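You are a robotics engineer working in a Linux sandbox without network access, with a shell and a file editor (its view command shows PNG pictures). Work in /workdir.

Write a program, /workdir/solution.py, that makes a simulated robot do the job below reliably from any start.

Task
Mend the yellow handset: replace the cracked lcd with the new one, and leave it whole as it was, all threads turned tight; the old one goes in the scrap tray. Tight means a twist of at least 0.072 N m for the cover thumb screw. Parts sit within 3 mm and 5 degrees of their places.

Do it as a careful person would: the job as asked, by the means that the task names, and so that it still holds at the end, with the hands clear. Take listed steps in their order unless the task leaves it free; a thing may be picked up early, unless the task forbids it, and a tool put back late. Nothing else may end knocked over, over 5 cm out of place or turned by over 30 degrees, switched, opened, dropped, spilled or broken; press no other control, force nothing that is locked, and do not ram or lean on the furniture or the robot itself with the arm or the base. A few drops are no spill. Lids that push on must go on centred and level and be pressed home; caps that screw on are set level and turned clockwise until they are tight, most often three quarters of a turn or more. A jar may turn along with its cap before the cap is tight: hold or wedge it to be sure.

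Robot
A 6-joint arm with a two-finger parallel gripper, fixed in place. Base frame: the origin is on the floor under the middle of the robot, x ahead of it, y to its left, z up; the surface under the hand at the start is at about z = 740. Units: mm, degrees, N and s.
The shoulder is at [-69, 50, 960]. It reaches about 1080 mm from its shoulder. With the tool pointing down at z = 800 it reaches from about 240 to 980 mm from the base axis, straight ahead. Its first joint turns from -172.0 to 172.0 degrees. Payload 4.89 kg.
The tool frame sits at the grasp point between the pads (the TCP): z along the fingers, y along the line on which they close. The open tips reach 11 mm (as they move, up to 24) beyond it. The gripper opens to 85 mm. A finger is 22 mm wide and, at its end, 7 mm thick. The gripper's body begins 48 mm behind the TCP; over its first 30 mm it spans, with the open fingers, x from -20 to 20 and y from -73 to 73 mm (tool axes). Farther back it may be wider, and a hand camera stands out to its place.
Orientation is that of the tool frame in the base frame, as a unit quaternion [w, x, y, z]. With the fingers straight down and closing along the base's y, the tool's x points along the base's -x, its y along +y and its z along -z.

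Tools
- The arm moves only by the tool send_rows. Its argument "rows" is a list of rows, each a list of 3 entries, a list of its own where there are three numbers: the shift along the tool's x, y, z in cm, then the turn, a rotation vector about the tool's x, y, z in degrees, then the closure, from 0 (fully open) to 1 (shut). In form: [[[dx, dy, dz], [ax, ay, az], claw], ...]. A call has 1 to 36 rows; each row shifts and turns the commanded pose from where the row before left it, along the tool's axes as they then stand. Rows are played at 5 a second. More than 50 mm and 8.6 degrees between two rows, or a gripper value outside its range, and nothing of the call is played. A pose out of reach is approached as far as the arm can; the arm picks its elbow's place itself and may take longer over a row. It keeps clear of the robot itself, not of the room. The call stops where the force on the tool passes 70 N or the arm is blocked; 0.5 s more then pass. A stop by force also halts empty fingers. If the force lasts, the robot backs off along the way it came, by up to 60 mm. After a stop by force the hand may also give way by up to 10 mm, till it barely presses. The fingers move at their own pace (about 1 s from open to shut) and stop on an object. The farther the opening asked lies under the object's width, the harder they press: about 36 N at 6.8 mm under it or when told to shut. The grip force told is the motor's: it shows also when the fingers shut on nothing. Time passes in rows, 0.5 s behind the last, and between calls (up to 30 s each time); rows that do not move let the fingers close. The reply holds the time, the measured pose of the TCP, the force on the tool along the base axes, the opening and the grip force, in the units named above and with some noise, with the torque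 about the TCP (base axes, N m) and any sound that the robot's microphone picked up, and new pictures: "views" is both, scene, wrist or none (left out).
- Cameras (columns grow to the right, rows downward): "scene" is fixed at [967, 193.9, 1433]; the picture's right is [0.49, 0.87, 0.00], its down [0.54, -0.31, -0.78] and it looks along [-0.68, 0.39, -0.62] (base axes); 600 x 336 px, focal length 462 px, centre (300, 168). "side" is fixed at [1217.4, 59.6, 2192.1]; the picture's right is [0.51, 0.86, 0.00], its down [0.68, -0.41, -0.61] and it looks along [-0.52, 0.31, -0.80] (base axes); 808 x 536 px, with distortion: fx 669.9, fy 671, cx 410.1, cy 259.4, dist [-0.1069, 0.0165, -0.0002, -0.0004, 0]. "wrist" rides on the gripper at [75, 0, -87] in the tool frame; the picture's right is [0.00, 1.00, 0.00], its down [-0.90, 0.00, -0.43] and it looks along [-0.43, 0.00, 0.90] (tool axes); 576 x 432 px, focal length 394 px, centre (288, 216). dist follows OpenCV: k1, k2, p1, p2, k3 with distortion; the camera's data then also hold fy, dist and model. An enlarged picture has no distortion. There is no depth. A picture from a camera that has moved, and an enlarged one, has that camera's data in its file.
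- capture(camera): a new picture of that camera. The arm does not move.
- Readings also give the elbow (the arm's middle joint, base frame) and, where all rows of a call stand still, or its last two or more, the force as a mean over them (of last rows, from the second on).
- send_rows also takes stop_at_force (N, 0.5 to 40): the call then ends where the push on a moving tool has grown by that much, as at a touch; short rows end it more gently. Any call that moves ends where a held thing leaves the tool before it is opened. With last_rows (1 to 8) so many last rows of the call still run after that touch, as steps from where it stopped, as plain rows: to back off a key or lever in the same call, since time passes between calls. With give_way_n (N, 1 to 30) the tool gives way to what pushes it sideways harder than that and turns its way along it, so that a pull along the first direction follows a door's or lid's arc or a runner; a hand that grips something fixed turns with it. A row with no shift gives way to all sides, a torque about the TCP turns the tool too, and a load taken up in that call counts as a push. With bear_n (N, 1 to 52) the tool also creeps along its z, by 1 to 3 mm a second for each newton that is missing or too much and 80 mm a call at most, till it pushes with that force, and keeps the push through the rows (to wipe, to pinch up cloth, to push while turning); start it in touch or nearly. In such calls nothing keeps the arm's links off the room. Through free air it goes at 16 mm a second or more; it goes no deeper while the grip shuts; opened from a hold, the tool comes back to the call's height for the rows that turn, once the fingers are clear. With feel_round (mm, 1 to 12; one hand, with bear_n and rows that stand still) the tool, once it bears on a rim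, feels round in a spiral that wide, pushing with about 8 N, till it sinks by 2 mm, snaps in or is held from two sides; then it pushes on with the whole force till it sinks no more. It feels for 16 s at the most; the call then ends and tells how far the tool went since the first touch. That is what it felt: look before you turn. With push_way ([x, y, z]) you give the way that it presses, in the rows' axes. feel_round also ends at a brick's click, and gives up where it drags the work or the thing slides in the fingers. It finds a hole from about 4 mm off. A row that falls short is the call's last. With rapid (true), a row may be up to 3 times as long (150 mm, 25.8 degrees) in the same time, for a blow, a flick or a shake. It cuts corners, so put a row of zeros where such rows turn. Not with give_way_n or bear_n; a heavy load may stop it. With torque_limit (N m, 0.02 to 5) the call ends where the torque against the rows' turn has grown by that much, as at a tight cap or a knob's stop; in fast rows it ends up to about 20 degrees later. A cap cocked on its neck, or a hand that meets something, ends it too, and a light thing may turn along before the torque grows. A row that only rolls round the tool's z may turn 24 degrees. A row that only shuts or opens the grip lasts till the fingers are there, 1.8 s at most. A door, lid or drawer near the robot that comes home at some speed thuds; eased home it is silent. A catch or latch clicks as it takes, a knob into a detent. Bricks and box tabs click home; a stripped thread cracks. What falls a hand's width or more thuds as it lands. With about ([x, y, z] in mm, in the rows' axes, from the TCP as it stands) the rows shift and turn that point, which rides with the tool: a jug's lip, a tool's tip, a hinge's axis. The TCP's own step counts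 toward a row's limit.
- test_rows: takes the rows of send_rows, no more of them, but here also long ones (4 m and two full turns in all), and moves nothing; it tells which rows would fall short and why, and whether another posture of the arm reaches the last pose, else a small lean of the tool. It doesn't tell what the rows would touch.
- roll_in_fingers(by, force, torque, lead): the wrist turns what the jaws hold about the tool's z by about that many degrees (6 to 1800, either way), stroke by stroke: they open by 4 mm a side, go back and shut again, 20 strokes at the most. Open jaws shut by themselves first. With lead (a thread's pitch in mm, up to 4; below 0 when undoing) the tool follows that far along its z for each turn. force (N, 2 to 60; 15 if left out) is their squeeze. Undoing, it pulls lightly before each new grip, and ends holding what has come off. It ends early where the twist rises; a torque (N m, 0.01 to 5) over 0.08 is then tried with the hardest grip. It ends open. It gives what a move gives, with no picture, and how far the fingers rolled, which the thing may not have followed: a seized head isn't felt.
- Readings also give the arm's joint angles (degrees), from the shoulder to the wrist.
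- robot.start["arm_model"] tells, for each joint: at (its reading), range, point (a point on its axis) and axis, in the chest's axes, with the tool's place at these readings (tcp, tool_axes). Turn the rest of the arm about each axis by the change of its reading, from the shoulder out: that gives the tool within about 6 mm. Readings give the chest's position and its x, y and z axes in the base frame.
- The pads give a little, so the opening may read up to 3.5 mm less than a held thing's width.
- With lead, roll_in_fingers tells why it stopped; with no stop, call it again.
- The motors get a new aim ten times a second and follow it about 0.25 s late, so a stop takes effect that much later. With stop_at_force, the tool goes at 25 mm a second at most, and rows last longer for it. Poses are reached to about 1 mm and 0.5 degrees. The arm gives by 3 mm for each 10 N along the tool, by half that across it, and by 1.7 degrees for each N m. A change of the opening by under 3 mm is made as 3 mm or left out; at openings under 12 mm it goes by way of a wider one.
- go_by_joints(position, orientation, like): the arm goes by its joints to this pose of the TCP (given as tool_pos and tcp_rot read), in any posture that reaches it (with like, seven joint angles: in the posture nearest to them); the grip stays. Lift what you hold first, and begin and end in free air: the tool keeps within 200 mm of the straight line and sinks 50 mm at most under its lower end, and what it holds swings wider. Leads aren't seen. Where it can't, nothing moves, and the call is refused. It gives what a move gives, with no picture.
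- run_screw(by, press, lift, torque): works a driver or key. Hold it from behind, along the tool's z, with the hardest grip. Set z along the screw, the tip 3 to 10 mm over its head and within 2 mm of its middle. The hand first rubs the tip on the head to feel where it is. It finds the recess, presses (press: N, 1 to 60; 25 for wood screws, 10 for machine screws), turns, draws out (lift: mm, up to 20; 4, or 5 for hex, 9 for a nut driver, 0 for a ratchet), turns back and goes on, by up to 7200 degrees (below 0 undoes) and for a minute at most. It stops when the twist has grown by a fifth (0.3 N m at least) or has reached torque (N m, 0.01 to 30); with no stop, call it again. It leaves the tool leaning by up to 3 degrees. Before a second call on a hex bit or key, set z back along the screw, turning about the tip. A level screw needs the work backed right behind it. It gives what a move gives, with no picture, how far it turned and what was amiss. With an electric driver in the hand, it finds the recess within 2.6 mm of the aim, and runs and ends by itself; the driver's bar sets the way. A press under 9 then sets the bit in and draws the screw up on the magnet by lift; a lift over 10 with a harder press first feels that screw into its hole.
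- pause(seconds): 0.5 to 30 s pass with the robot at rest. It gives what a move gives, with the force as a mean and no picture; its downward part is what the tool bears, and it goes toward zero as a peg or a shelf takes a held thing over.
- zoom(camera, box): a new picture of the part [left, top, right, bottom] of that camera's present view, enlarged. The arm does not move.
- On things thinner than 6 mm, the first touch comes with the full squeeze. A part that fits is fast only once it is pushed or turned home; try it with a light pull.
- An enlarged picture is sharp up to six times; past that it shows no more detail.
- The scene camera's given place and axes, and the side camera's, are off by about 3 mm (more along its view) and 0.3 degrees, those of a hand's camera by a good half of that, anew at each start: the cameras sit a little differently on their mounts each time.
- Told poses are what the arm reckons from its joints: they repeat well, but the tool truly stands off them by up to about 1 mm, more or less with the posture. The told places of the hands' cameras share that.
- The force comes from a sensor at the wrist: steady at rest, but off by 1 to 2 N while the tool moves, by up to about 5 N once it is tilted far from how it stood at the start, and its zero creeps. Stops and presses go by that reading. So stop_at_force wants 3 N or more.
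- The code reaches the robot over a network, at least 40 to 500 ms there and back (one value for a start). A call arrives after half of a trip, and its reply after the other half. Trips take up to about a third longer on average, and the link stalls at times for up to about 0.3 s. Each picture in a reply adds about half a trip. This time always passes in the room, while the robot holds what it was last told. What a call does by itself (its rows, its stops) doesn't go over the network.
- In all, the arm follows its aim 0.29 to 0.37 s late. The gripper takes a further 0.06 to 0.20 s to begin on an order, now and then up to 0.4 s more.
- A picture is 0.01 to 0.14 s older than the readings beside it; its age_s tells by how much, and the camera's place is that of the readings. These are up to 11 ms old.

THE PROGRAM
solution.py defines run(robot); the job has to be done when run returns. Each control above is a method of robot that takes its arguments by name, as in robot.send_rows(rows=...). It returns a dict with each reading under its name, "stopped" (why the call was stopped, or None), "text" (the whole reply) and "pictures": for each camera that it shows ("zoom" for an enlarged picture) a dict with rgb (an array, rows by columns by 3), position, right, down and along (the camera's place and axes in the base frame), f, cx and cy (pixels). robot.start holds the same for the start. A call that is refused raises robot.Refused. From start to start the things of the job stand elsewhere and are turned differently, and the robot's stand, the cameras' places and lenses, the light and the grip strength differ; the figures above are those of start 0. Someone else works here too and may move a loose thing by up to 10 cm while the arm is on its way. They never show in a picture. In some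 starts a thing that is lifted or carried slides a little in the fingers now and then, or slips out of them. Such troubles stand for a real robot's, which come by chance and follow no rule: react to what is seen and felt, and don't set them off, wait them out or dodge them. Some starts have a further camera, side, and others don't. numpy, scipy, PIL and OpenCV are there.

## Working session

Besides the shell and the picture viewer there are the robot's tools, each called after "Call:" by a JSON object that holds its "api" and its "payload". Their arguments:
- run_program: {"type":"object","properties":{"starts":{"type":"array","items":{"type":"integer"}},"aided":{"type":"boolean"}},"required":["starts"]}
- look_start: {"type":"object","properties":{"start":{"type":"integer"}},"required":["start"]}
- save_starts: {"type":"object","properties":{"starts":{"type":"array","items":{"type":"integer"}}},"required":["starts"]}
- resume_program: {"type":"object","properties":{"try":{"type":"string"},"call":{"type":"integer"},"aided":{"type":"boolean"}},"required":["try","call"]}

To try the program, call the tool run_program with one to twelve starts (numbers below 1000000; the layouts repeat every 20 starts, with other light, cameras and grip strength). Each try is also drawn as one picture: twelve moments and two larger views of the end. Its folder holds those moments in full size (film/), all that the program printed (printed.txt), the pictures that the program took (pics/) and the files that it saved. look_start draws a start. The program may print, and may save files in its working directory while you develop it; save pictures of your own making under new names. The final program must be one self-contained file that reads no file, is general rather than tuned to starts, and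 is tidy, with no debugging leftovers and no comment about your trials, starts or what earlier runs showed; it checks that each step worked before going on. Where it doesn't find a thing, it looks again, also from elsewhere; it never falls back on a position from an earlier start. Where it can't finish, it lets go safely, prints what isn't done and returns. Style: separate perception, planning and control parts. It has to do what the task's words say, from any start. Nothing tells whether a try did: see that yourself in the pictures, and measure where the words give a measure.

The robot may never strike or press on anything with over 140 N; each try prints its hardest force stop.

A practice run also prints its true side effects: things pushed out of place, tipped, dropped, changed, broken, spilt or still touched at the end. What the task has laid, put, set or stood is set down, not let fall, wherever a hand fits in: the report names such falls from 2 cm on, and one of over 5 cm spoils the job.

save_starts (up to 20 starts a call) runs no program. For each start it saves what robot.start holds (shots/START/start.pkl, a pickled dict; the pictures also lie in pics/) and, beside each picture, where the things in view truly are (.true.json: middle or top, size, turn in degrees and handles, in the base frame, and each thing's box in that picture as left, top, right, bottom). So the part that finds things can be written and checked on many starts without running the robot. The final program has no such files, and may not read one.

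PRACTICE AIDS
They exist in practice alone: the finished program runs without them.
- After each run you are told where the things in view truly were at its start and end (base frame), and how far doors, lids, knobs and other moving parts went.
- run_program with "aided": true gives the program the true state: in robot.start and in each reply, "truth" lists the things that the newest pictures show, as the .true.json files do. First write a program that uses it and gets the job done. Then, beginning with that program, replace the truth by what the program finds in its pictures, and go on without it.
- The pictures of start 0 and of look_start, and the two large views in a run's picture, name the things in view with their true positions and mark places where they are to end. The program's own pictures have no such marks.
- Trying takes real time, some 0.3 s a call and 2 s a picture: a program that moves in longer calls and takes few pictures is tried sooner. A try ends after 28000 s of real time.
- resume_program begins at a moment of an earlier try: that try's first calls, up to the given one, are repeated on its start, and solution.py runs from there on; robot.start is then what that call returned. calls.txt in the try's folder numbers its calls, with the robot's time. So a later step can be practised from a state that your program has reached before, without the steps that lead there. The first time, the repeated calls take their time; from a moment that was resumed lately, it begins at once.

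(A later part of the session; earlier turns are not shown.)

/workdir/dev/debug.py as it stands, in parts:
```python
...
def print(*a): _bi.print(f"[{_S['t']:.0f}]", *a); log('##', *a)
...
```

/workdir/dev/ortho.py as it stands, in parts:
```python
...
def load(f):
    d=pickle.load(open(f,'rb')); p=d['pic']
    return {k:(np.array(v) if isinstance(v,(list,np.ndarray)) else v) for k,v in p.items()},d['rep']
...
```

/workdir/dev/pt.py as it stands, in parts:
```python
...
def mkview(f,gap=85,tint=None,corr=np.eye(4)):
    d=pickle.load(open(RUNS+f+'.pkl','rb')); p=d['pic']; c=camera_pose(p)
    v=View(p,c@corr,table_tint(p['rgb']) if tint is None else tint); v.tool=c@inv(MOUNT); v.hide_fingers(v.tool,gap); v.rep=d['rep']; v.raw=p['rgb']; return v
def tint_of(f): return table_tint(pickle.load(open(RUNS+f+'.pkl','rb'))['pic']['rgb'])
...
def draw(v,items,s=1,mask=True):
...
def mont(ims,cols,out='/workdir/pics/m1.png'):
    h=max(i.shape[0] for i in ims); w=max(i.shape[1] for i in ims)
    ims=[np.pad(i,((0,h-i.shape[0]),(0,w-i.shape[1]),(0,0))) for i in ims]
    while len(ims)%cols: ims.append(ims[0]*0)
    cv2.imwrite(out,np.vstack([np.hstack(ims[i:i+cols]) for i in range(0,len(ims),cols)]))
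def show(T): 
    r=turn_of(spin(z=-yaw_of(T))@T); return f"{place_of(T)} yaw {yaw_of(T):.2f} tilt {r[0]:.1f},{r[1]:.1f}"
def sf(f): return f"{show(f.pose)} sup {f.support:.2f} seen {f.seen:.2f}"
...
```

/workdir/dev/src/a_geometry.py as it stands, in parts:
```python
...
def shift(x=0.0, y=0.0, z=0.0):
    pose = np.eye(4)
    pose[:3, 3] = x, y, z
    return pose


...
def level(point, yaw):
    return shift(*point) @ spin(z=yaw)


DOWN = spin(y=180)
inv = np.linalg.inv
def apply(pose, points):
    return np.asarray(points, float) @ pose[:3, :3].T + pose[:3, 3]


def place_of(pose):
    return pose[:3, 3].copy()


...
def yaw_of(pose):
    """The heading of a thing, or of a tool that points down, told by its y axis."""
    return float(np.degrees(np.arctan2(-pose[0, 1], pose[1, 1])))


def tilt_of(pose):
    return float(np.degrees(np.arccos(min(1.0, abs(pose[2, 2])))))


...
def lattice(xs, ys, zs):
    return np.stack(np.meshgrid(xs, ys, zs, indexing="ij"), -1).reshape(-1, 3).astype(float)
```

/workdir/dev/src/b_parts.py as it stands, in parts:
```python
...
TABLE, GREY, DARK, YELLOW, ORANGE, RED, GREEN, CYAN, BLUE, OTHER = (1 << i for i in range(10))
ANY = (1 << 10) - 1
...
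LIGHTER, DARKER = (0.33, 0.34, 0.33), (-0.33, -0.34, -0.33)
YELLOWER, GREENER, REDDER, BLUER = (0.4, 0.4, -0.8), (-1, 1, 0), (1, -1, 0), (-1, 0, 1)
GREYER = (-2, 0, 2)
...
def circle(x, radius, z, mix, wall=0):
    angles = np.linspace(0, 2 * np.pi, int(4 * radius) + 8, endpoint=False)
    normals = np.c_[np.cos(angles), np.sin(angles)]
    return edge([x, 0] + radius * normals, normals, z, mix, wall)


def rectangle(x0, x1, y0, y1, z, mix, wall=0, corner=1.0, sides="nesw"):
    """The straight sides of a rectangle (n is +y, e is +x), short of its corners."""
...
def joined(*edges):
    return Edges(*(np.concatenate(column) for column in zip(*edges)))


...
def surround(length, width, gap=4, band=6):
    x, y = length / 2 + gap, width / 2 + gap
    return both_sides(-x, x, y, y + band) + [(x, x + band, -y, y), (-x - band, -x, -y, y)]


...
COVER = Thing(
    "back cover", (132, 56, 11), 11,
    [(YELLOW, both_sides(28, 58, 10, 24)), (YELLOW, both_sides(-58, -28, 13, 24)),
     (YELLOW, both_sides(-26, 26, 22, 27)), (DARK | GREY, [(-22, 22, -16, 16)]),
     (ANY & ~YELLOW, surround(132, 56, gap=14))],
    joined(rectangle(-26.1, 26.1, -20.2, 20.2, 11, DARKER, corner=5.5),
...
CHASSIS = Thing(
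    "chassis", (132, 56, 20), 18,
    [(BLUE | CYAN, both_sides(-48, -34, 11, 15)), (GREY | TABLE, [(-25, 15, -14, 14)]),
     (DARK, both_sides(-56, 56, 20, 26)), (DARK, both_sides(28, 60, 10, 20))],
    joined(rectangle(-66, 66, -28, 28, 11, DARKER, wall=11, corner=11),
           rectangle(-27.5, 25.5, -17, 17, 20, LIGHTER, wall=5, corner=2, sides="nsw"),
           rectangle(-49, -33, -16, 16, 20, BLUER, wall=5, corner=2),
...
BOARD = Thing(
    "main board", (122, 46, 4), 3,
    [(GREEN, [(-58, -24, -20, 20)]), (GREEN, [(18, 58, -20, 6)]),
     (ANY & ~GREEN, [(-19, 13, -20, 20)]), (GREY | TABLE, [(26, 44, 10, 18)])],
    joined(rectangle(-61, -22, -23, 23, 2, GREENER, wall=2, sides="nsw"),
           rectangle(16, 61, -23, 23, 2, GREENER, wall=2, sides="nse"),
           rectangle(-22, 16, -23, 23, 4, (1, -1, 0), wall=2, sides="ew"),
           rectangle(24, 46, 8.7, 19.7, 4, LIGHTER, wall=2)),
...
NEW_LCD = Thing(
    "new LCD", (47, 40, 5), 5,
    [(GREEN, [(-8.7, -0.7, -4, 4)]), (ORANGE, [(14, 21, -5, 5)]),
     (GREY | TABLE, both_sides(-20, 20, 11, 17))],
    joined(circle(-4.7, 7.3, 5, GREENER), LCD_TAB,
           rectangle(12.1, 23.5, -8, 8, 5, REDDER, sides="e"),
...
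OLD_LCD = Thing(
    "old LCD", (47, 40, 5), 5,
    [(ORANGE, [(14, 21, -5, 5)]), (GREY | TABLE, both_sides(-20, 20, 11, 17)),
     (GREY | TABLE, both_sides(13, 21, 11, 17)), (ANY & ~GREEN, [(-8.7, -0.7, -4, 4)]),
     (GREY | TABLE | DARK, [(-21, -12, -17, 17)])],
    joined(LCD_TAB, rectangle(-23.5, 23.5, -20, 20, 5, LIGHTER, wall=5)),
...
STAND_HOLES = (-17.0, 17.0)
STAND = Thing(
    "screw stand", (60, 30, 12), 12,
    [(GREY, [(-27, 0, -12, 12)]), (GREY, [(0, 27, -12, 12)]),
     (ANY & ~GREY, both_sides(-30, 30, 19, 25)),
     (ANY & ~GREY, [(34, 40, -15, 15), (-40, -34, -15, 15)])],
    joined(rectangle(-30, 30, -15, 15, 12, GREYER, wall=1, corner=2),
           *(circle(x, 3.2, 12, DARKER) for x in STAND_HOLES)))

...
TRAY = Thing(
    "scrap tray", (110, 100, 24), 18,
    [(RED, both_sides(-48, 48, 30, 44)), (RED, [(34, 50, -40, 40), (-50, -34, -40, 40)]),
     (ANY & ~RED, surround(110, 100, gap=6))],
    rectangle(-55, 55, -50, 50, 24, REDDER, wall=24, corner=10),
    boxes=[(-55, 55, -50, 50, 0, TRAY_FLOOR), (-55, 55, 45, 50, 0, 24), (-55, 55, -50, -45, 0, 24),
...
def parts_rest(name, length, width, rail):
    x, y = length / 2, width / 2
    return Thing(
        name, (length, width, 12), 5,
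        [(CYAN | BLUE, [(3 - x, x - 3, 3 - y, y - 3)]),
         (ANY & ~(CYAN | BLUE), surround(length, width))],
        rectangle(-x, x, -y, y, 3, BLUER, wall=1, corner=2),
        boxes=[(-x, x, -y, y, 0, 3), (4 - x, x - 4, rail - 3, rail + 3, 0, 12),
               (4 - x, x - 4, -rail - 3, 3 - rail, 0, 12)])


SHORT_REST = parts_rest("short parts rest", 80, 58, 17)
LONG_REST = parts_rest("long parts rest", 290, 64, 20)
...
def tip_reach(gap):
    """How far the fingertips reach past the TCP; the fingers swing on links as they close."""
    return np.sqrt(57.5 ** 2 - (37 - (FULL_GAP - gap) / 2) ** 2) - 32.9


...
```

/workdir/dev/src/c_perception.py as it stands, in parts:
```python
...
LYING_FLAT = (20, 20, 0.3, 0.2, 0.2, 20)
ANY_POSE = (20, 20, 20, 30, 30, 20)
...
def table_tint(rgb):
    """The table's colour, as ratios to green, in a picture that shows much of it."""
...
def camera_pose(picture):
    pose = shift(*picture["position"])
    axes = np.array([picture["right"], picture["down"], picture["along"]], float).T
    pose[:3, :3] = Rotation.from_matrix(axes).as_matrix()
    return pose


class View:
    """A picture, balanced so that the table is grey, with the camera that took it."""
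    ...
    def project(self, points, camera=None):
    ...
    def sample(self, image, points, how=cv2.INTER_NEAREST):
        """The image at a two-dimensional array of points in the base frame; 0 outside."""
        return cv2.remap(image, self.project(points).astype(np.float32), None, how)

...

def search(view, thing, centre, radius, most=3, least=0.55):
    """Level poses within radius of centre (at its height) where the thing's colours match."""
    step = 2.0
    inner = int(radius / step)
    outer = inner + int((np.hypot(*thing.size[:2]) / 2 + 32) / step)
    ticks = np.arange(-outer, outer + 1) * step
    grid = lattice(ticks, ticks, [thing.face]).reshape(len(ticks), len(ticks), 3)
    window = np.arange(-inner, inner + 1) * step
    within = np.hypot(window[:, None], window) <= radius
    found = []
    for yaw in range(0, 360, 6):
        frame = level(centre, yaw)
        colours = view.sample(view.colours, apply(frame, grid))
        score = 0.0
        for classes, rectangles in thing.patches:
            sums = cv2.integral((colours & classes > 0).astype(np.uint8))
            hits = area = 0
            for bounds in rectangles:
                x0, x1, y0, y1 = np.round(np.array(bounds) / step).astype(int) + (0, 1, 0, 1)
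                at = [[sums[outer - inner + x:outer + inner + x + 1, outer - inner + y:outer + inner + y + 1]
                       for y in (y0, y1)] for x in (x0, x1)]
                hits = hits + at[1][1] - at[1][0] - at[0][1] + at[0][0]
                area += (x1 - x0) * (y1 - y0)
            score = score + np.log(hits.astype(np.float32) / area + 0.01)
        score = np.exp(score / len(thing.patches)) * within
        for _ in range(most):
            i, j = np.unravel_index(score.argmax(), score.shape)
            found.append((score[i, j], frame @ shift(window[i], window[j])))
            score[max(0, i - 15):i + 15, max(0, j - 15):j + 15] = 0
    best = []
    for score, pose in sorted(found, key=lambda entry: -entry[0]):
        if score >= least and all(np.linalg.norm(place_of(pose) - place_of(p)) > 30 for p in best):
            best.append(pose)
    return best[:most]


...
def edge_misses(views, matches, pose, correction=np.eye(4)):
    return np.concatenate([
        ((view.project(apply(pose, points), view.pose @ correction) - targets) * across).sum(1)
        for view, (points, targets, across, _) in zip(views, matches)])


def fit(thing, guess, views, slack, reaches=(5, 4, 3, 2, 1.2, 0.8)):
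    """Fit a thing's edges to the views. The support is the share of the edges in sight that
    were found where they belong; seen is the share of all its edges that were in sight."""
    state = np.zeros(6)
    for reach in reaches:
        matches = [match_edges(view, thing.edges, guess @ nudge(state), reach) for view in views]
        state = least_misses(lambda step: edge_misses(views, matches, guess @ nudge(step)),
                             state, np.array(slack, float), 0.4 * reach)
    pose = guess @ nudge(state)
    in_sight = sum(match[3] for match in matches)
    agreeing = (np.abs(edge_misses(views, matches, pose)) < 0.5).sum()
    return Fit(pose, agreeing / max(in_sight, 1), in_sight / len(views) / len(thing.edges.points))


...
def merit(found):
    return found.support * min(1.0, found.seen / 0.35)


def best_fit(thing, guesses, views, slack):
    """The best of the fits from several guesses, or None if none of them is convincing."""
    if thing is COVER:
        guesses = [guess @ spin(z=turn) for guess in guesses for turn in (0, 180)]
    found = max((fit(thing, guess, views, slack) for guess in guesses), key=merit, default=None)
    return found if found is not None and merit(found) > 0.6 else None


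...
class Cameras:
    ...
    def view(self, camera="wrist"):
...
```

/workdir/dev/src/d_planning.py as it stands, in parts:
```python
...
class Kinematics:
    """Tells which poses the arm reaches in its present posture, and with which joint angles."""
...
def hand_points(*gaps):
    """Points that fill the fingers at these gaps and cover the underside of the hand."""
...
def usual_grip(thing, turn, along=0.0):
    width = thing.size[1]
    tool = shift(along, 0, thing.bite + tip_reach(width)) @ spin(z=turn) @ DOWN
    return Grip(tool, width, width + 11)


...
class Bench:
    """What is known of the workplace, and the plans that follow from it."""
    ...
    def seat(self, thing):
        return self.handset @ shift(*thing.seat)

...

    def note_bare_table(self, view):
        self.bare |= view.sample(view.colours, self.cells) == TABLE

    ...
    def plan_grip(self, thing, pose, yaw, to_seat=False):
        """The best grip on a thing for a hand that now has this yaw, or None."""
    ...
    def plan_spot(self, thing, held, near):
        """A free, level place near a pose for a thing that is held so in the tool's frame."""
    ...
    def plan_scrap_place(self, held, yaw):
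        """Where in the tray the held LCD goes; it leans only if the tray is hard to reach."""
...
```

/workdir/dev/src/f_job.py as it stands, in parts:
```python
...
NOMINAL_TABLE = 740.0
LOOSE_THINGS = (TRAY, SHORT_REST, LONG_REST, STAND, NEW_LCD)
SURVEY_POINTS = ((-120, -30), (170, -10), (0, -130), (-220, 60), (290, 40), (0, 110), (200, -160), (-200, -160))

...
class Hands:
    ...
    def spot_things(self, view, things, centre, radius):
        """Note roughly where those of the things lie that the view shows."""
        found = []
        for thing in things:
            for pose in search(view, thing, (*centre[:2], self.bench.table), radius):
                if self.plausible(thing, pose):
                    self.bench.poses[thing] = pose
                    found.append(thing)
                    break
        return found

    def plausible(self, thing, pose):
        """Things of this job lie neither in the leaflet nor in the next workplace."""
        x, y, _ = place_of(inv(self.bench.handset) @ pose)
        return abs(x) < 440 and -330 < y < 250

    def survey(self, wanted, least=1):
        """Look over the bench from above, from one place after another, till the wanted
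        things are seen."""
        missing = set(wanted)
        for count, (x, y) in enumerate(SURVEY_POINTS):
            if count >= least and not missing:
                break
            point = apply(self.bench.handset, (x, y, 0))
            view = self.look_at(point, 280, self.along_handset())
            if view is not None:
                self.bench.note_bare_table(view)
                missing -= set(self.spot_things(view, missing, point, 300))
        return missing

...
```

```bash
cd /workdir && cat > dev/t3.py <<'E'
exec(open('/workdir/dev/pt.py').read())
def tool_of(st):
    q=st['tcp_rot']; T=shift(*st['tool_pos']); T[:3,:3]=Rotation.from_quat(q[1:]+q[:1]).as_matrix(); return T
if 'A' in sys.argv[1]:
  for s in range(20):
    st=pickle.load(open(f'shots/{s}/start.pkl','rb')); h=[t for t in json.load(open(f'shots/{s}/pics/000_scene.true.json'))['things'] if 'back' in t['name']][0]
    o=f'{s}'
    for c in ('scene','side'):
        p=st['pictures'][c]; v=View(p,camera_pose(p),table_tint(p['rgb'])); t0=time.time()
        o+=f" {c} {[int(np.linalg.norm(place_of(x)[:2]-h['centre'][:2])) for x in search(v,COVER,(300,450,772),650,least=0.5)]} {time.time()-t0:.1f}s"
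    print(o)
if 'B' in sys.argv[1]:
  ims=[]
  for s in (2,3,5,6,13,17):
    st=pickle.load(open(f'shots/{s}/start.pkl','rb')); K=Kinematics(st,tool_of(st))
    t=tint_of(f'015_start{s}/x_v0'); corr=pickle.load(open(f'/tmp/corr{s}.pkl','rb')); V=lambda n:mkview(f'015_start{s}/x_{n}',85,t,corr)
    vs=[V('l0'),V('l1')]; T={}
    for n in ('v0','v1','l0'): T.update({(x['name'],x['size'][1]):x for x in V(n).rep['truth']})
    l=T['new lcd',40]; h=T['handset back cover',56]; B=Bench(K,level((*h['centre'][:2],740),h['yaw']))
    for n,x in (('v0',-120),('v1',170)):
        v=V(n); B.note_bare_table(v); t0=time.time()
        for th in (TRAY,SHORT_REST,LONG_REST,STAND,NEW_LCD):
            c=search(v,th,apply(B.handset,(x,0,0)),300)
            print('   ',n,th.name,[ (place_of(inv(B.handset)@p)[:2].round().tolist(),round(yaw_of(p))) for p in c],end='')
            if c and th not in B.poses: B.poses[th]=c[0]
        print(f' {time.time()-t0:.1f}s')
    rough=search(vs[0],NEW_LCD,(*l['centre'][:2],740),130,least=0.4)[0]; gs=[]
    for hh,v in itertools.product((0,7,14,22,32,42),vs): gs+=search(v,NEW_LCD,(*place_of(rough)[:2],740+hh),30,most=1,least=0.3)
    fs=[fit(NEW_LCD,g,vs,ANY_POSE) for g in gs]; f=max(fs,key=merit)
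    print(s,'truth',l['centre'],l['yaw'],l['tilt'],'fit',apply(f.pose,(0,0,2.5)),sf(f),round(tilt_of(f.pose),1),np.array([merit(x) for x in fs]))
    items=[(NEW_LCD,f.pose)]
    for th in (SHORT_REST,STAND,TRAY):
        g=[x for v in vs for x in search(v,th,(*l['centre'][:2],740),100,least=0.45)]
        ff=best_fit(th,g,vs,LYING_FLAT)
        if g: print('     ',th.name,len(g),ff and sf(ff))
        if ff: B.poses[th]=ff.pose; items.append((th,ff.pose))
    B.poses[NEW_LCD]=f.pose
    for ts in (True,False):
        t0=time.time(); g=B.plan_grip(NEW_LCD,f.pose,h['yaw'],ts); print('     grip',ts,g and (show(g.tool@DOWN),g.width,g.opening,round(tilt_of(f.pose@g.tool))),f'{time.time()-t0:.1f}s')
    im=draw(vs[0],items)
    if g:
        hp=hand_points(g.opening); 
        for p in vs[0].project(apply(f.pose@g.tool,hp[hp[:,2]>tip_reach(g.opening)-4])): cv2.circle(im,tuple(p.round().astype(int)),1,(255,255,0),-1)
    ims.append(im)
    held=inv(usual_grip(COVER,0).tool)
    for th in (COVER,CHASSIS,BOARD):
        t0=time.time(); sp=B.plan_spot(th,held,B.seat(th)); B.poses[th]=sp; print('     spot',place_of(inv(B.handset)@sp)[:2],end='')
    print(' scrap',show(inv(B.poses[TRAY])@B.plan_scrap_place(inv(usual_grip(OLD_LCD,0).tool),h['yaw'])))
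  mont(ims,3)
E
python dev/t3.py AB
```

```text
0 scene [8, 23, 38] 8.0s side [6, 24, 36] 6.0s
1 scene [3, 32, 29] 6.2s side [1, 31, 30] 5.9s
2 scene [4, 26, 34] 5.9s side [2, 28, 45] 5.4s
3 scene [13, 17, 43] 4.8s side [1, 48, 29] 4.6s
4 scene [12, 18, 42] 5.2s side [1, 30, 48] 5.4s
5 scene [5, 30, 30] 5.4s side [3, 30, 32] 5.8s
6 scene [6, 24, 51] 5.5s side [3, 32, 28] 5.9s
7 scene [6, 28, 34] 5.7s side [6, 37, 24] 4.6s
8 scene [13, 44, 19] 5.4s side [2, 28, 32] 6.1s
9 scene [1, 30, 30] 6.2s side [3, 33, 49] 6.8s
10 scene [3, 32, 44] 6.1s side [1, 31, 45] 5.8s
11 scene [9, 29, 33] 5.6s side [2, 28, 45] 6.7s
12 scene [6, 27, 34] 6.0s side [3, 30, 30] 6.1s
13 scene [5, 28, 42] 6.9s side [4, 34, 27] 5.1s
14 scene [6, 37, 24] 5.0s side [3, 28, 32] 5.3s
15 scene [9, 37, 55] 5.1s side [1, 30, 30] 6.4s
16 scene [13, 42, 18] 5.8s side [5, 31, 30] 7.6s
17 scene [2, 28, 32] 7.0s side [2, 32, 28] 5.1s
18 scene [6, 26] 4.2s side [6, 34, 27] 4.1s
19 scene [9, 35, 27] 4.8s side [7, 36, 24] 4.3s
    v0 scrap tray [([158.0, 114.0], 96), ([168.0, 84.0], 78), ([126.0, 114.0], 0)]    v0 short parts rest [([-200.0, -16.0], 90), ([-200.0, 198.0], 90), ([119.0, -110.0], 96)]    v0 long parts rest [([-198.0, 90.0], 90), ([-204.0, 124.0], -90), ([-198.0, 58.0], 90)]    v0 screw stand [([-2.0, 114.0], 0), ([-55.0, 256.0], 168), ([-80.0, -15.0], 114)]    v0 new LCD [([157.0, -93.0], 60)] 4.5s
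    v1 scrap tray [([200.0, 114.0], 0), ([230.0, 114.0], -96), ([170.0, 116.0], -90)]    v1 short parts rest [([118.0, -118.0], 90), ([469.0, 26.0], 18), ([116.0, -148.0], -102)]    v1 long parts rest [([464.0, 60.0], 84)]    v1 screw stand [([140.0, -90.0], 90), ([8.0, 114.0], 0), ([49.0, 244.0], 12)]    v1 new LCD [([147.0, -94.0], 42)] 5.9s
2 truth [582.0, 467.0, 754.0] 37.0 22 fit [581.52 467.9  754.8 ] [580.54 467.89 752.5 ] yaw 31.84 tilt 12.5,19.4 sup 0.87 seen 0.71 23.1 [0.86 0.86 0.86 0.87 0.87 0.87 0.87 0.87 0.87 0.86 0.86 0.86]
      short parts rest 6 [560.11 439.6  739.98] yaw 90.37 tilt 0.0,-0.0 sup 0.79 seen 0.98
      screw stand 3 None
     grip True ('[ 4.    0.   23.44] yaw -0.00 tilt 0.0,-0.0', 40, 51, 23) 0.1s
     grip False ('[ 4.    0.   23.44] yaw -0.00 tilt 0.0,-0.0', 40, 51, 23) 3.3s
     spot [   0. -108.]     spot [-156. -120.]     spot [232.  -4.] scrap [0. 0. 4.] yaw -90.00 tilt 0.0,0.0
    v0 scrap tray [([159.0, 110.0], 60), ([128.0, 110.0], 144), ([169.0, 80.0], 30)]    v0 short parts rest [([-199.0, -16.0], 48), ([-200.0, 194.0], 42), ([180.0, -13.0], 60)]    v0 long parts rest [([-199.0, 90.0], 42), ([-199.0, 60.0], -132), ([-198.0, 30.0], -132)]    v0 screw stand [([2.0, 117.0], 138), ([-78.0, -20.0], 78), ([-39.0, 210.0], 30)]    v0 new LCD [] 7.7s
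    v1 scrap tray [([200.0, 117.0], 132), ([230.0, 117.0], -138), ([170.0, 116.0], 48)]    v1 short parts rest [([189.0, -15.0], 42), ([191.0, 15.0], 42), ([468.0, 30.0], 126)]    v1 long parts rest []    v1 screw stand [([13.0, 116.0], 114), ([78.0, 216.0], 162), ([108.0, 219.0], 114)]    v1 new LCD [([33.0, -141.0], -132)] 4.9s
3 truth [23.0, 630.0, 742.0] -123.0 0 fit [ 23.77 629.45 742.86] [ 23.75 629.45 740.36] yaw -123.47 tilt -0.4,-0.2 sup 0.86 seen 0.68 0.4 [0.86 0.86 0.86 0.86 0.86 0.86 0.86 0.86 0.86 0.86 0.86 0.86]
      screw stand 4 None
     grip True ('[ 0.    0.   23.44] yaw -0.00 tilt 0.0,-0.0', 40, 51, 0) 0.1s
     grip False ('[ 0.    0.   23.44] yaw -0.00 tilt 0.0,-0.0', 40, 51, 0) 0.6s
     spot [ -84. -120.]     spot [ 148. -112.]     spot [ -72. -212.] scrap [-0. -0.  4.] yaw -90.00 tilt 0.0,0.0
    v0 scrap tray [([158.0, 114.0], 96), ([168.0, 83.0], -108), ([128.0, 117.0], 174)]    v0 short parts rest [([-198.0, -18.0], 90), ([-198.0, 196.0], 90), ([-200.0, 166.0], -90)]    v0 long parts rest [([-198.0, 88.0], 90), ([-196.0, 118.0], 90), ([-198.0, 56.0], 90)]    v0 screw stand [([3.0, 114.0], 174), ([-77.0, -18.0], 114), ([151.0, 14.0], 18)]    v0 new LCD [([159.0, 6.0], -102)] 5.7s
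    v1 scrap tray [([202.0, 112.0], 0), ([232.0, 117.0], -84), ([172.0, 116.0], 84)]    v1 short parts rest [([200.0, -13.0], 78), ([204.0, 17.0], 78), ([468.0, 27.0], 174)]    v1 long parts rest [([463.0, 62.0], 78)]    v1 screw stand [([9.0, 114.0], 6), ([151.0, 13.0], 24), ([34.0, 235.0], 12)]    v1 new LCD [([155.0, 7.0], -102)] 5.3s
5 truth [592.0, 512.0, 744.0] -97.0 5 fit [592.69 512.62 745.09] [592.87 512.67 742.59] yaw -96.65 tilt 4.0,1.6 sup 0.95 seen 0.85 4.3 [0.94 0.95 0.95 0.95 0.95 0.94 0.94 0.94 0.94 0.94 0.95 0.95]
      short parts rest 6 [637.76 495.13 739.98] yaw 81.91 tilt 0.2,-0.0 sup 0.90 seen 0.86
      screw stand 3 None
      scrap tray 4 None
     grip True None 0.1s
     grip False ('[ 0.    0.   22.41] yaw 90.00 tilt 0.0,-0.0', 47, 58, 4) 0.8s
     spot [   0. -108.]     spot [ 156. -120.]     spot [-152. -120.] scrap [0. 0. 4.] yaw -90.00 tilt 0.0,0.0
    v0 scrap tray [([158.0, 114.0], 96), ([168.0, 83.0], -108), ([128.0, 112.0], -174)]    v0 short parts rest [([-200.0, -18.0], 90), ([-200.0, 196.0], 90), ([-202.0, 166.0], -90)]    v0 long parts rest [([-198.0, 88.0], 90), ([-204.0, 122.0], -90), ([-198.0, 56.0], 90)]    v0 screw stand [([0.0, 112.0], 0), ([-85.0, 238.0], 174), ([-78.0, -20.0], 120)]    v0 new LCD [] 4.7s
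    v1 scrap tray [([200.0, 112.0], 0), ([230.0, 117.0], -84), ([170.0, 117.0], 84)]    v1 short parts rest [([224.0, -42.0], 84), ([469.0, 26.0], 18), ([224.0, -10.0], -90)]    v1 long parts rest [([464.0, 60.0], 84)]    v1 screw stand [([203.0, -87.0], 12), ([9.0, 114.0], 6), ([18.0, 241.0], 18)]    v1 new LCD [([208.0, -91.0], 6)] 6.3s
6 truth [690.0, 469.0, 752.0] 7.0 30 fit [683.35 469.39 762.78] [683.16 470.78 760.72] yaw 6.20 tilt 34.2,0.7 sup 0.72 seen 0.54 34.3 [0.72 0.72 0.72 0.72 0.72 0.72 0.72 0.72 0.72 0.72 0.7  0.72]
      short parts rest 6 None
      screw stand 2 None
     grip True ('[ 0.    0.   23.44] yaw -0.00 tilt 0.0,-0.0', 40, 51, 34) 0.0s
     grip False ('[ 0.    0.   23.44] yaw -0.00 tilt 0.0,-0.0', 40, 51, 34) 2.4s
     spot [   0. -108.]     spot [-156. -124.]     spot [ 152. -164.] scrap [0. 0. 4.] yaw -90.00 tilt 0.0,0.0
    v0 scrap tray [([158.0, 114.0], 96), ([168.0, 83.0], 72), ([128.0, 112.0], -174)]    v0 short parts rest [([-200.0, -16.0], 90), ([-200.0, 198.0], 90), ([180.0, -11.0], 66)]    v0 long parts rest [([-198.0, 90.0], 90), ([-202.0, 122.0], -90), ([-202.0, 60.0], -90)]    v0 screw stand [([1.0, 115.0], 6), ([-91.0, 204.0], 174), ([-80.0, -17.0], 114)]    v0 new LCD [([22.0, -61.0], 60)] 4.7s
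    v1 scrap tray [([200.0, 114.0], 0), ([230.0, 114.0], 84), ([170.0, 116.0], -90)]    v1 short parts rest [([190.0, -16.0], 90), ([192.0, 16.0], 84), ([469.0, 29.0], 12)]    v1 long parts rest []    v1 screw stand [([10.0, 114.0], 0), ([20.0, -54.0], 54), ([38.0, 210.0], 156)]    v1 new LCD [([15.0, -61.0], 60)] 4.2s
13 truth [456.0, 446.0, 748.0] 59.0 10 fit [454.42 447.18 747.91] [454.34 447.54 745.44] yaw 59.97 tilt 5.9,-6.3 sup 0.80 seen 0.85 8.7 [0.8  0.8  0.8  0.8  0.8  0.8  0.8  0.8  0.8  0.8  0.8  0.79]
      screw stand 5 None
     grip True ('[ 0.    0.   23.44] yaw -0.00 tilt 0.0,-0.0', 40, 51, 9) 0.1s
     grip False ('[ 0.    0.   23.44] yaw -0.00 tilt 0.0,-0.0', 40, 51, 9) 1.1s
     spot [   0. -156.]     spot [ 156. -112.]     spot [-152. -116.] scrap [0. 0. 4.] yaw -90.00 tilt 0.0,0.0
    v0 scrap tray [([158.0, 114.0], 96), ([168.0, 84.0], 78), ([128.0, 117.0], 174)]    v0 short parts rest [([-200.0, -18.0], 90), ([-198.0, 196.0], 90), ([179.0, -18.0], 114)]    v0 long parts rest [([-198.0, 88.0], 90), ([-200.0, 122.0], -90), ([-198.0, 56.0], 90)]    v0 screw stand [([34.0, 139.0], 36), ([-74.0, 225.0], 168), ([-77.0, -22.0], 120)]    v0 new LCD [([48.0, 119.0], 36)] 4.2s
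    v1 scrap tray [([202.0, 112.0], 0), ([172.0, 116.0], 84), ([232.0, 114.0], -96)]    v1 short parts rest [([192.0, -18.0], 90), ([192.0, 14.0], 84), ([469.0, 22.0], 168)]    v1 long parts rest []    v1 screw stand [([31.0, 139.0], 42), ([29.0, 221.0], 18), ([157.0, 228.0], 126)]    v1 new LCD [([39.0, 118.0], 30)] 3.8s
17 truth [427.0, 673.0, 752.0] 41.0 26 fit [426.31 672.35 753.57] [425.64 673.25 751.34] yaw 41.64 tilt 26.7,-2.1 sup 0.87 seen 0.78 26.8 [0.87 0.87 0.87 0.87 0.87 0.87 0.87 0.87 0.87 0.87 0.87 0.87]
      screw stand 6 [419.93 694.18 740.02] yaw 37.05 tilt 0.0,0.1 sup 0.75 seen 1.00
     grip True ('[ 0.    0.   25.24] yaw -0.00 tilt 0.0,-0.0', 40, 46, 27) 0.0s
     grip False ('[ 0.    0.   22.41] yaw -90.00 tilt 0.0,-0.0', 47, 58, 27) 1.2s
     spot [   0. -108.]     spot [ 156. -112.]     spot [-152. -120.] scrap [ 0. -0.  4.] yaw -90.00 tilt 0.0,0.0
```

View /workdir/pics/m1.png

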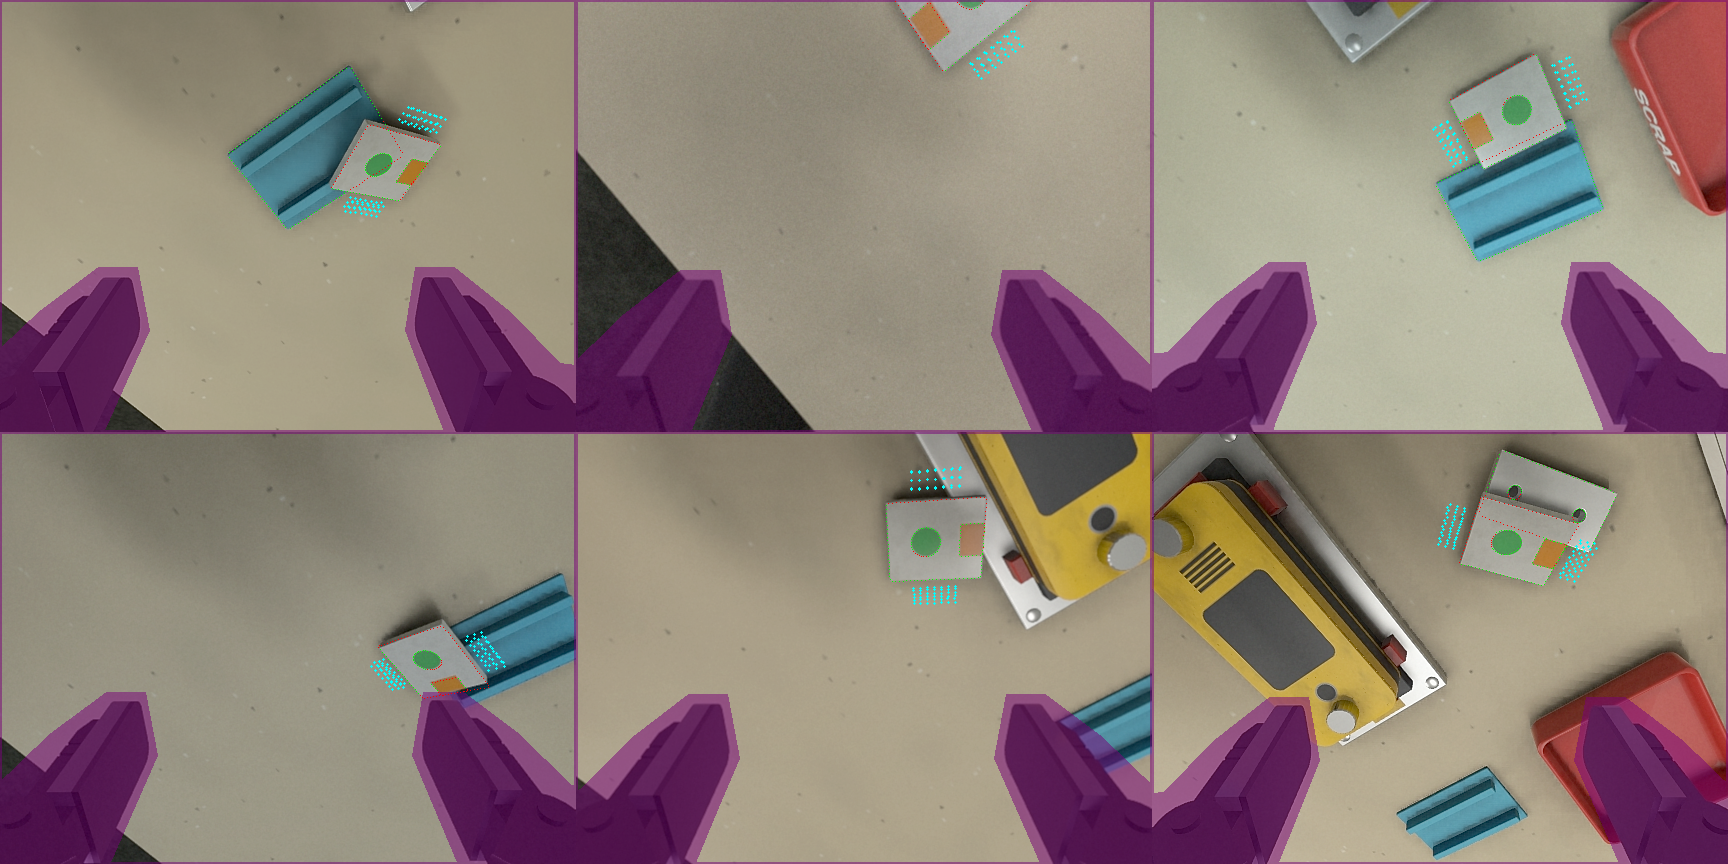

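```bash
cd /workdir && python - <<'E'
def sub(p,a,b,n=1):
    s=open(p).read(); assert a in s,(p,a); open(p,'w').write(s.replace(a,b))
P='dev/src/c_perception.py'
sub(P,'''    grid = lattice(ticks, ticks, [thing.face]).reshape(len(ticks), len(ticks), 3)
''','''    grid = lattice(ticks, ticks, [thing.face]).reshape(len(ticks), len(ticks), 3)
    from_above = view.sample(view.colours, grid + centre)
''')
sub(P,'''        colours = view.sample(view.colours, apply(frame, grid))
''','''        turning = cv2.getRotationMatrix2D((outer, outer), -yaw, 1.0)
        colours = cv2.warpAffine(from_above, turning, from_above.shape, flags=cv2.INTER_NEAREST)
''')
sub(P,'''    best = []
    for score, pose in sorted(found, key=lambda entry: -entry[0]):
        if score >= least and all(np.linalg.norm(place_of(pose) - place_of(p)) > 30 for p in best):''','''    best, apart = [], 0.7 * thing.size[0]
    for score, pose in sorted(found, key=lambda entry: -entry[0]):
        if score >= least and all(np.linalg.norm(place_of(pose) - place_of(p)) > apart for p in best):''')
sub(P,'''    agreeing = (np.abs(edge_misses(views, matches, pose)) < 0.5).sum()
''','''    pixel = np.concatenate([np.linalg.norm(match[2], axis=1) for match in matches])
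    agreeing = (np.abs(edge_misses(views, matches, pose)) < np.maximum(0.5, 0.8 * pixel)).sum()
''')
sub(P,"least=0.55):","least=0.6):")
B='dev/src/b_parts.py'
sub(B,'''    joined(rectangle(-30, 30, -15, 15, 12, GREYER, wall=1, corner=2),
           *(circle(x, 3.2, 12, DARKER) for x in STAND_HOLES)))''','''    rectangle(-30, 30, -15, 15, 12, GREYER, wall=0.5, corner=2))''')
sub(B,'''         (ANY & ~(CYAN | BLUE), surround(length, width))],''','''         *((ANY & ~(CYAN | BLUE), [band]) for band in surround(length, width))],''')
sub(B,'''     (ANY & ~RED, surround(110, 100, gap=6))],
    rectangle(-55, 55, -50, 50, 24, REDDER, wall=24, corner=10),''','''     *((ANY & ~RED, [band]) for band in surround(110, 100, gap=10))],
    rectangle(-55, 55, -50, 50, 24, (1, -1, 0), wall=10, corner=10),''')
sub(B,"(1, -1, 0), wall=2","REDDER, wall=2"); sub(B,"24, (1, -1, 0), wall=10","24, REDDER, wall=10")
sub(B,'''rectangle(-27.5, 25.5, -17, 17, 20, LIGHTER''','''rectangle(-27.5, 25.5, -17, 17, 19.3, LIGHTER''')
J='dev/src/f_job.py'
sub(J,'''            for pose in search(view, thing, (*centre[:2], self.bench.table), radius):
                if self.plausible(thing, pose):
                    self.bench.poses[thing] = pose
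                    found.append(thing)
                    break
        return found

    def plausible(self, thing, pose):
        """Things of this job lie neither in the leaflet nor in the next workplace."""
        x, y, _ = place_of(inv(self.bench.handset) @ pose)
        return abs(x) < 440 and -330 < y < 250
''','''            for pose in search(view, thing, (*centre[:2], self.bench.table), radius):
                if thing in FITTINGS:
                    checked = best_fit(thing, [pose], [view], LYING_FLAT)
                    pose = checked and checked.pose
                if pose is not None and self.bench.within_workplace(pose):
                    self.bench.poses[thing] = pose
                    found.append(thing)
                    break
        return found
''')
sub(J,"LOOSE_THINGS = (TRAY, SHORT_REST, LONG_REST, STAND, NEW_LCD)\n","FITTINGS = (TRAY, SHORT_REST, LONG_REST, STAND)     # these always stand flat on the table\n")
sub(J,'''                missing -= set(self.spot_things(view, missing, point, 300))''','''                unknown = {thing for thing in FITTINGS if thing not in self.bench.poses}
                missing -= set(self.spot_things(view, missing | unknown, point, 300))''')
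sub('dev/src/d_planning.py','''    def note_bare_table(''','''    def within_workplace(self, pose):
        """The things of this job lie neither on the leaflet nor in the next workplace."""
        x, y, _ = place_of(inv(self.handset) @ pose)
        return abs(x) < 440 and -330 < y < 250

    def note_bare_table(''')
E
cat > dev/t4.py <<'E'
exec(open('/workdir/dev/pt.py').read())
for s in (2,3,5,6,13,17):
    t=tint_of(f'015_start{s}/x_v0'); corr=pickle.load(open(f'/tmp/corr{s}.pkl','rb')); V=lambda n:mkview(f'015_start{s}/x_{n}',85,t,corr)
    h=[x for x in V('v0').rep['truth'] if 'back' in x['name']][0]; H=level((*h['centre'][:2],740),h['yaw'])
    for n,x in (('v0',-120),('v1',170)):
        v=V(n); t0=time.time(); o=''
        for th in (TRAY,SHORT_REST,LONG_REST,STAND):
            fs=[fit(th,c,[v],LYING_FLAT) for c in search(v,th,apply(H,(x,0,0)),300)]
            o+=' '+th.name[:7]+''.join(f" ({place_of(inv(H)@f.pose)[0]:.0f},{place_of(inv(H)@f.pose)[1]:.0f},{yaw_of(inv(H)@f.pose):.0f}|{merit(f):.2f})" for f in fs)
        print(s,n,o,f' {time.time()-t0:.1f}s')
t0=tint_of('010_start0/x_ch'); ims=[]
for f,th,w in (('009_start0/x_cover_held',COVER,56),('010_start0/x_chassis_held',CHASSIS,56),('011_start0/x_board_held',BOARD,46),('011_start0/x_lcd_held',OLD_LCD,40),('012_start0/x_new_held',NEW_LCD,40)):
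    v=mkview(f,w,t0); g=v.tool@inv(usual_grip(th,0).tool); ff=fit(th,g,[v],(10,3,5,.5,15,.5)); print(f,show(inv(g)@ff.pose),round(ff.support,2),round(ff.seen,2)); ims.append(draw(v,[(th,ff.pose)]))
v=mkview('008_start0/x_scr_heldz',15,t0); ims.append(draw(v,[],mask=False))
mont(ims,3)
E
python dev/t4.py
```

```text
2 v0  scrap t (154,108,105|0.16) short p (-208,-25,-0|0.45) (-208,207,0|0.39) (118,-95,160|0.17) long pa (-200,91,90|0.98) screw s (1,116,-0|1.00) (-81,-16,112|0.20) (-64,271,65|0.40)  1.0s
2 v1  scrap t (200,116,0|1.00) short p (121,-116,90|0.74) (470,17,66|0.16) long pa (474,56,88|0.21) (117,-74,90|0.12) screw s (7,116,180|0.71) (139,-90,88|0.11) (51,247,9|0.18)  1.0s
3 v0  scrap t (156,117,93|0.00) short p (177,-13,80|0.35) (-191,-25,-180|0.45) (-191,207,-180|0.57) long pa (-201,91,87|0.19) (177,30,105|0.09) screw s (1,116,180|0.97) (-78,-27,125|0.17) (-36,210,71|0.47)  1.0s
3 v1  scrap t (201,116,-180|1.00) short p (191,-14,90|1.00) (471,18,70|0.16) long pa (188,-95,90|0.20) (382,36,-179|0.17) screw s (14,115,-5|0.21) (80,215,-152|0.16) (3,217,119|0.21)  0.9s
5 v0  scrap t (158,114,96|0.00) short p (-206,-26,-0|0.45) (-206,206,0|0.41) (181,-27,150|0.16) long pa (-198,90,90|0.98) (172,59,107|0.12) screw s (3,115,-0|1.00) (149,12,31|0.21) (-66,244,176|0.41)  0.9s
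5 v1  scrap t (198,114,-0|0.53) short p (199,-11,82|1.00) (472,17,65|0.26) long pa (183,-97,82|0.21) (384,132,1|0.08) screw s (156,7,139|0.21) (9,115,180|0.75) (39,234,15|0.18)  1.0s
6 v0  scrap t (156,119,90|0.18) short p (-208,-27,0|0.45) (-209,205,0|0.41) long pa (-200,89,90|0.98) (115,-34,-1|0.22) screw s (0,115,0|1.00) (-83,238,-176|0.49) (-81,-21,122|0.22)  0.9s
6 v1  scrap t (200,114,0|1.00) short p (224,-46,85|0.81) (467,24,38|0.23) (449,107,87|0.20) long pa (228,40,85|0.22) (468,56,86|0.14) screw s (206,-86,7|0.37) (7,114,-180|0.72) (22,243,4|0.53)  1.0s
13 v0  scrap t (159,110,105|0.18) short p (179,-10,60|0.27) (-208,-25,-0|0.45) (-208,207,0|0.40) long pa (-200,91,90|0.98) (174,63,-79|0.06) screw s (1,116,-0|1.00) (-81,-17,113|0.22) (-90,205,-176|0.39)  1.7s
13 v1  scrap t (196,116,0|0.53) short p (191,-15,90|1.00) (470,20,60|0.19) long pa (188,-98,90|0.20) screw s (9,116,-180|0.72) (21,-56,40|0.08) (145,226,132|0.16)  1.6s
17 v0  scrap t (158,109,90|0.18) short p (178,-18,108|0.23) (-207,-26,-0|0.45) (-206,206,-0|0.55) long pa (-199,90,90|0.97) (173,62,101|0.09) screw s (32,140,37|0.65) (-74,227,179|0.51) (-80,-17,115|0.21)  1.4s
17 v1  scrap t (198,114,0|0.53) short p (192,-16,90|1.00) (470,14,62|0.17) long pa (188,-100,90|0.20) screw s (31,139,37|0.67) (30,221,19|0.18) (159,230,125|0.18)  1.1s
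009_start0/x_cover_held [-0.55  0.17 -0.3 ] yaw 0.14 tilt 0.0,0.4 0.96 0.72
010_start0/x_chassis_held [-1.62  0.22  1.55] yaw 0.08 tilt -0.0,0.1 0.92 0.6
011_start0/x_board_held [-0.1   0.09  2.28] yaw 0.47 tilt 0.3,1.3 0.82 0.81
011_start0/x_lcd_held [-3.15  0.17  6.22] yaw 0.17 tilt -0.2,16.9 0.61 0.4
012_start0/x_new_held [-0.84  0.21  0.36] yaw 0.15 tilt 0.1,0.4 0.81 0.62
```

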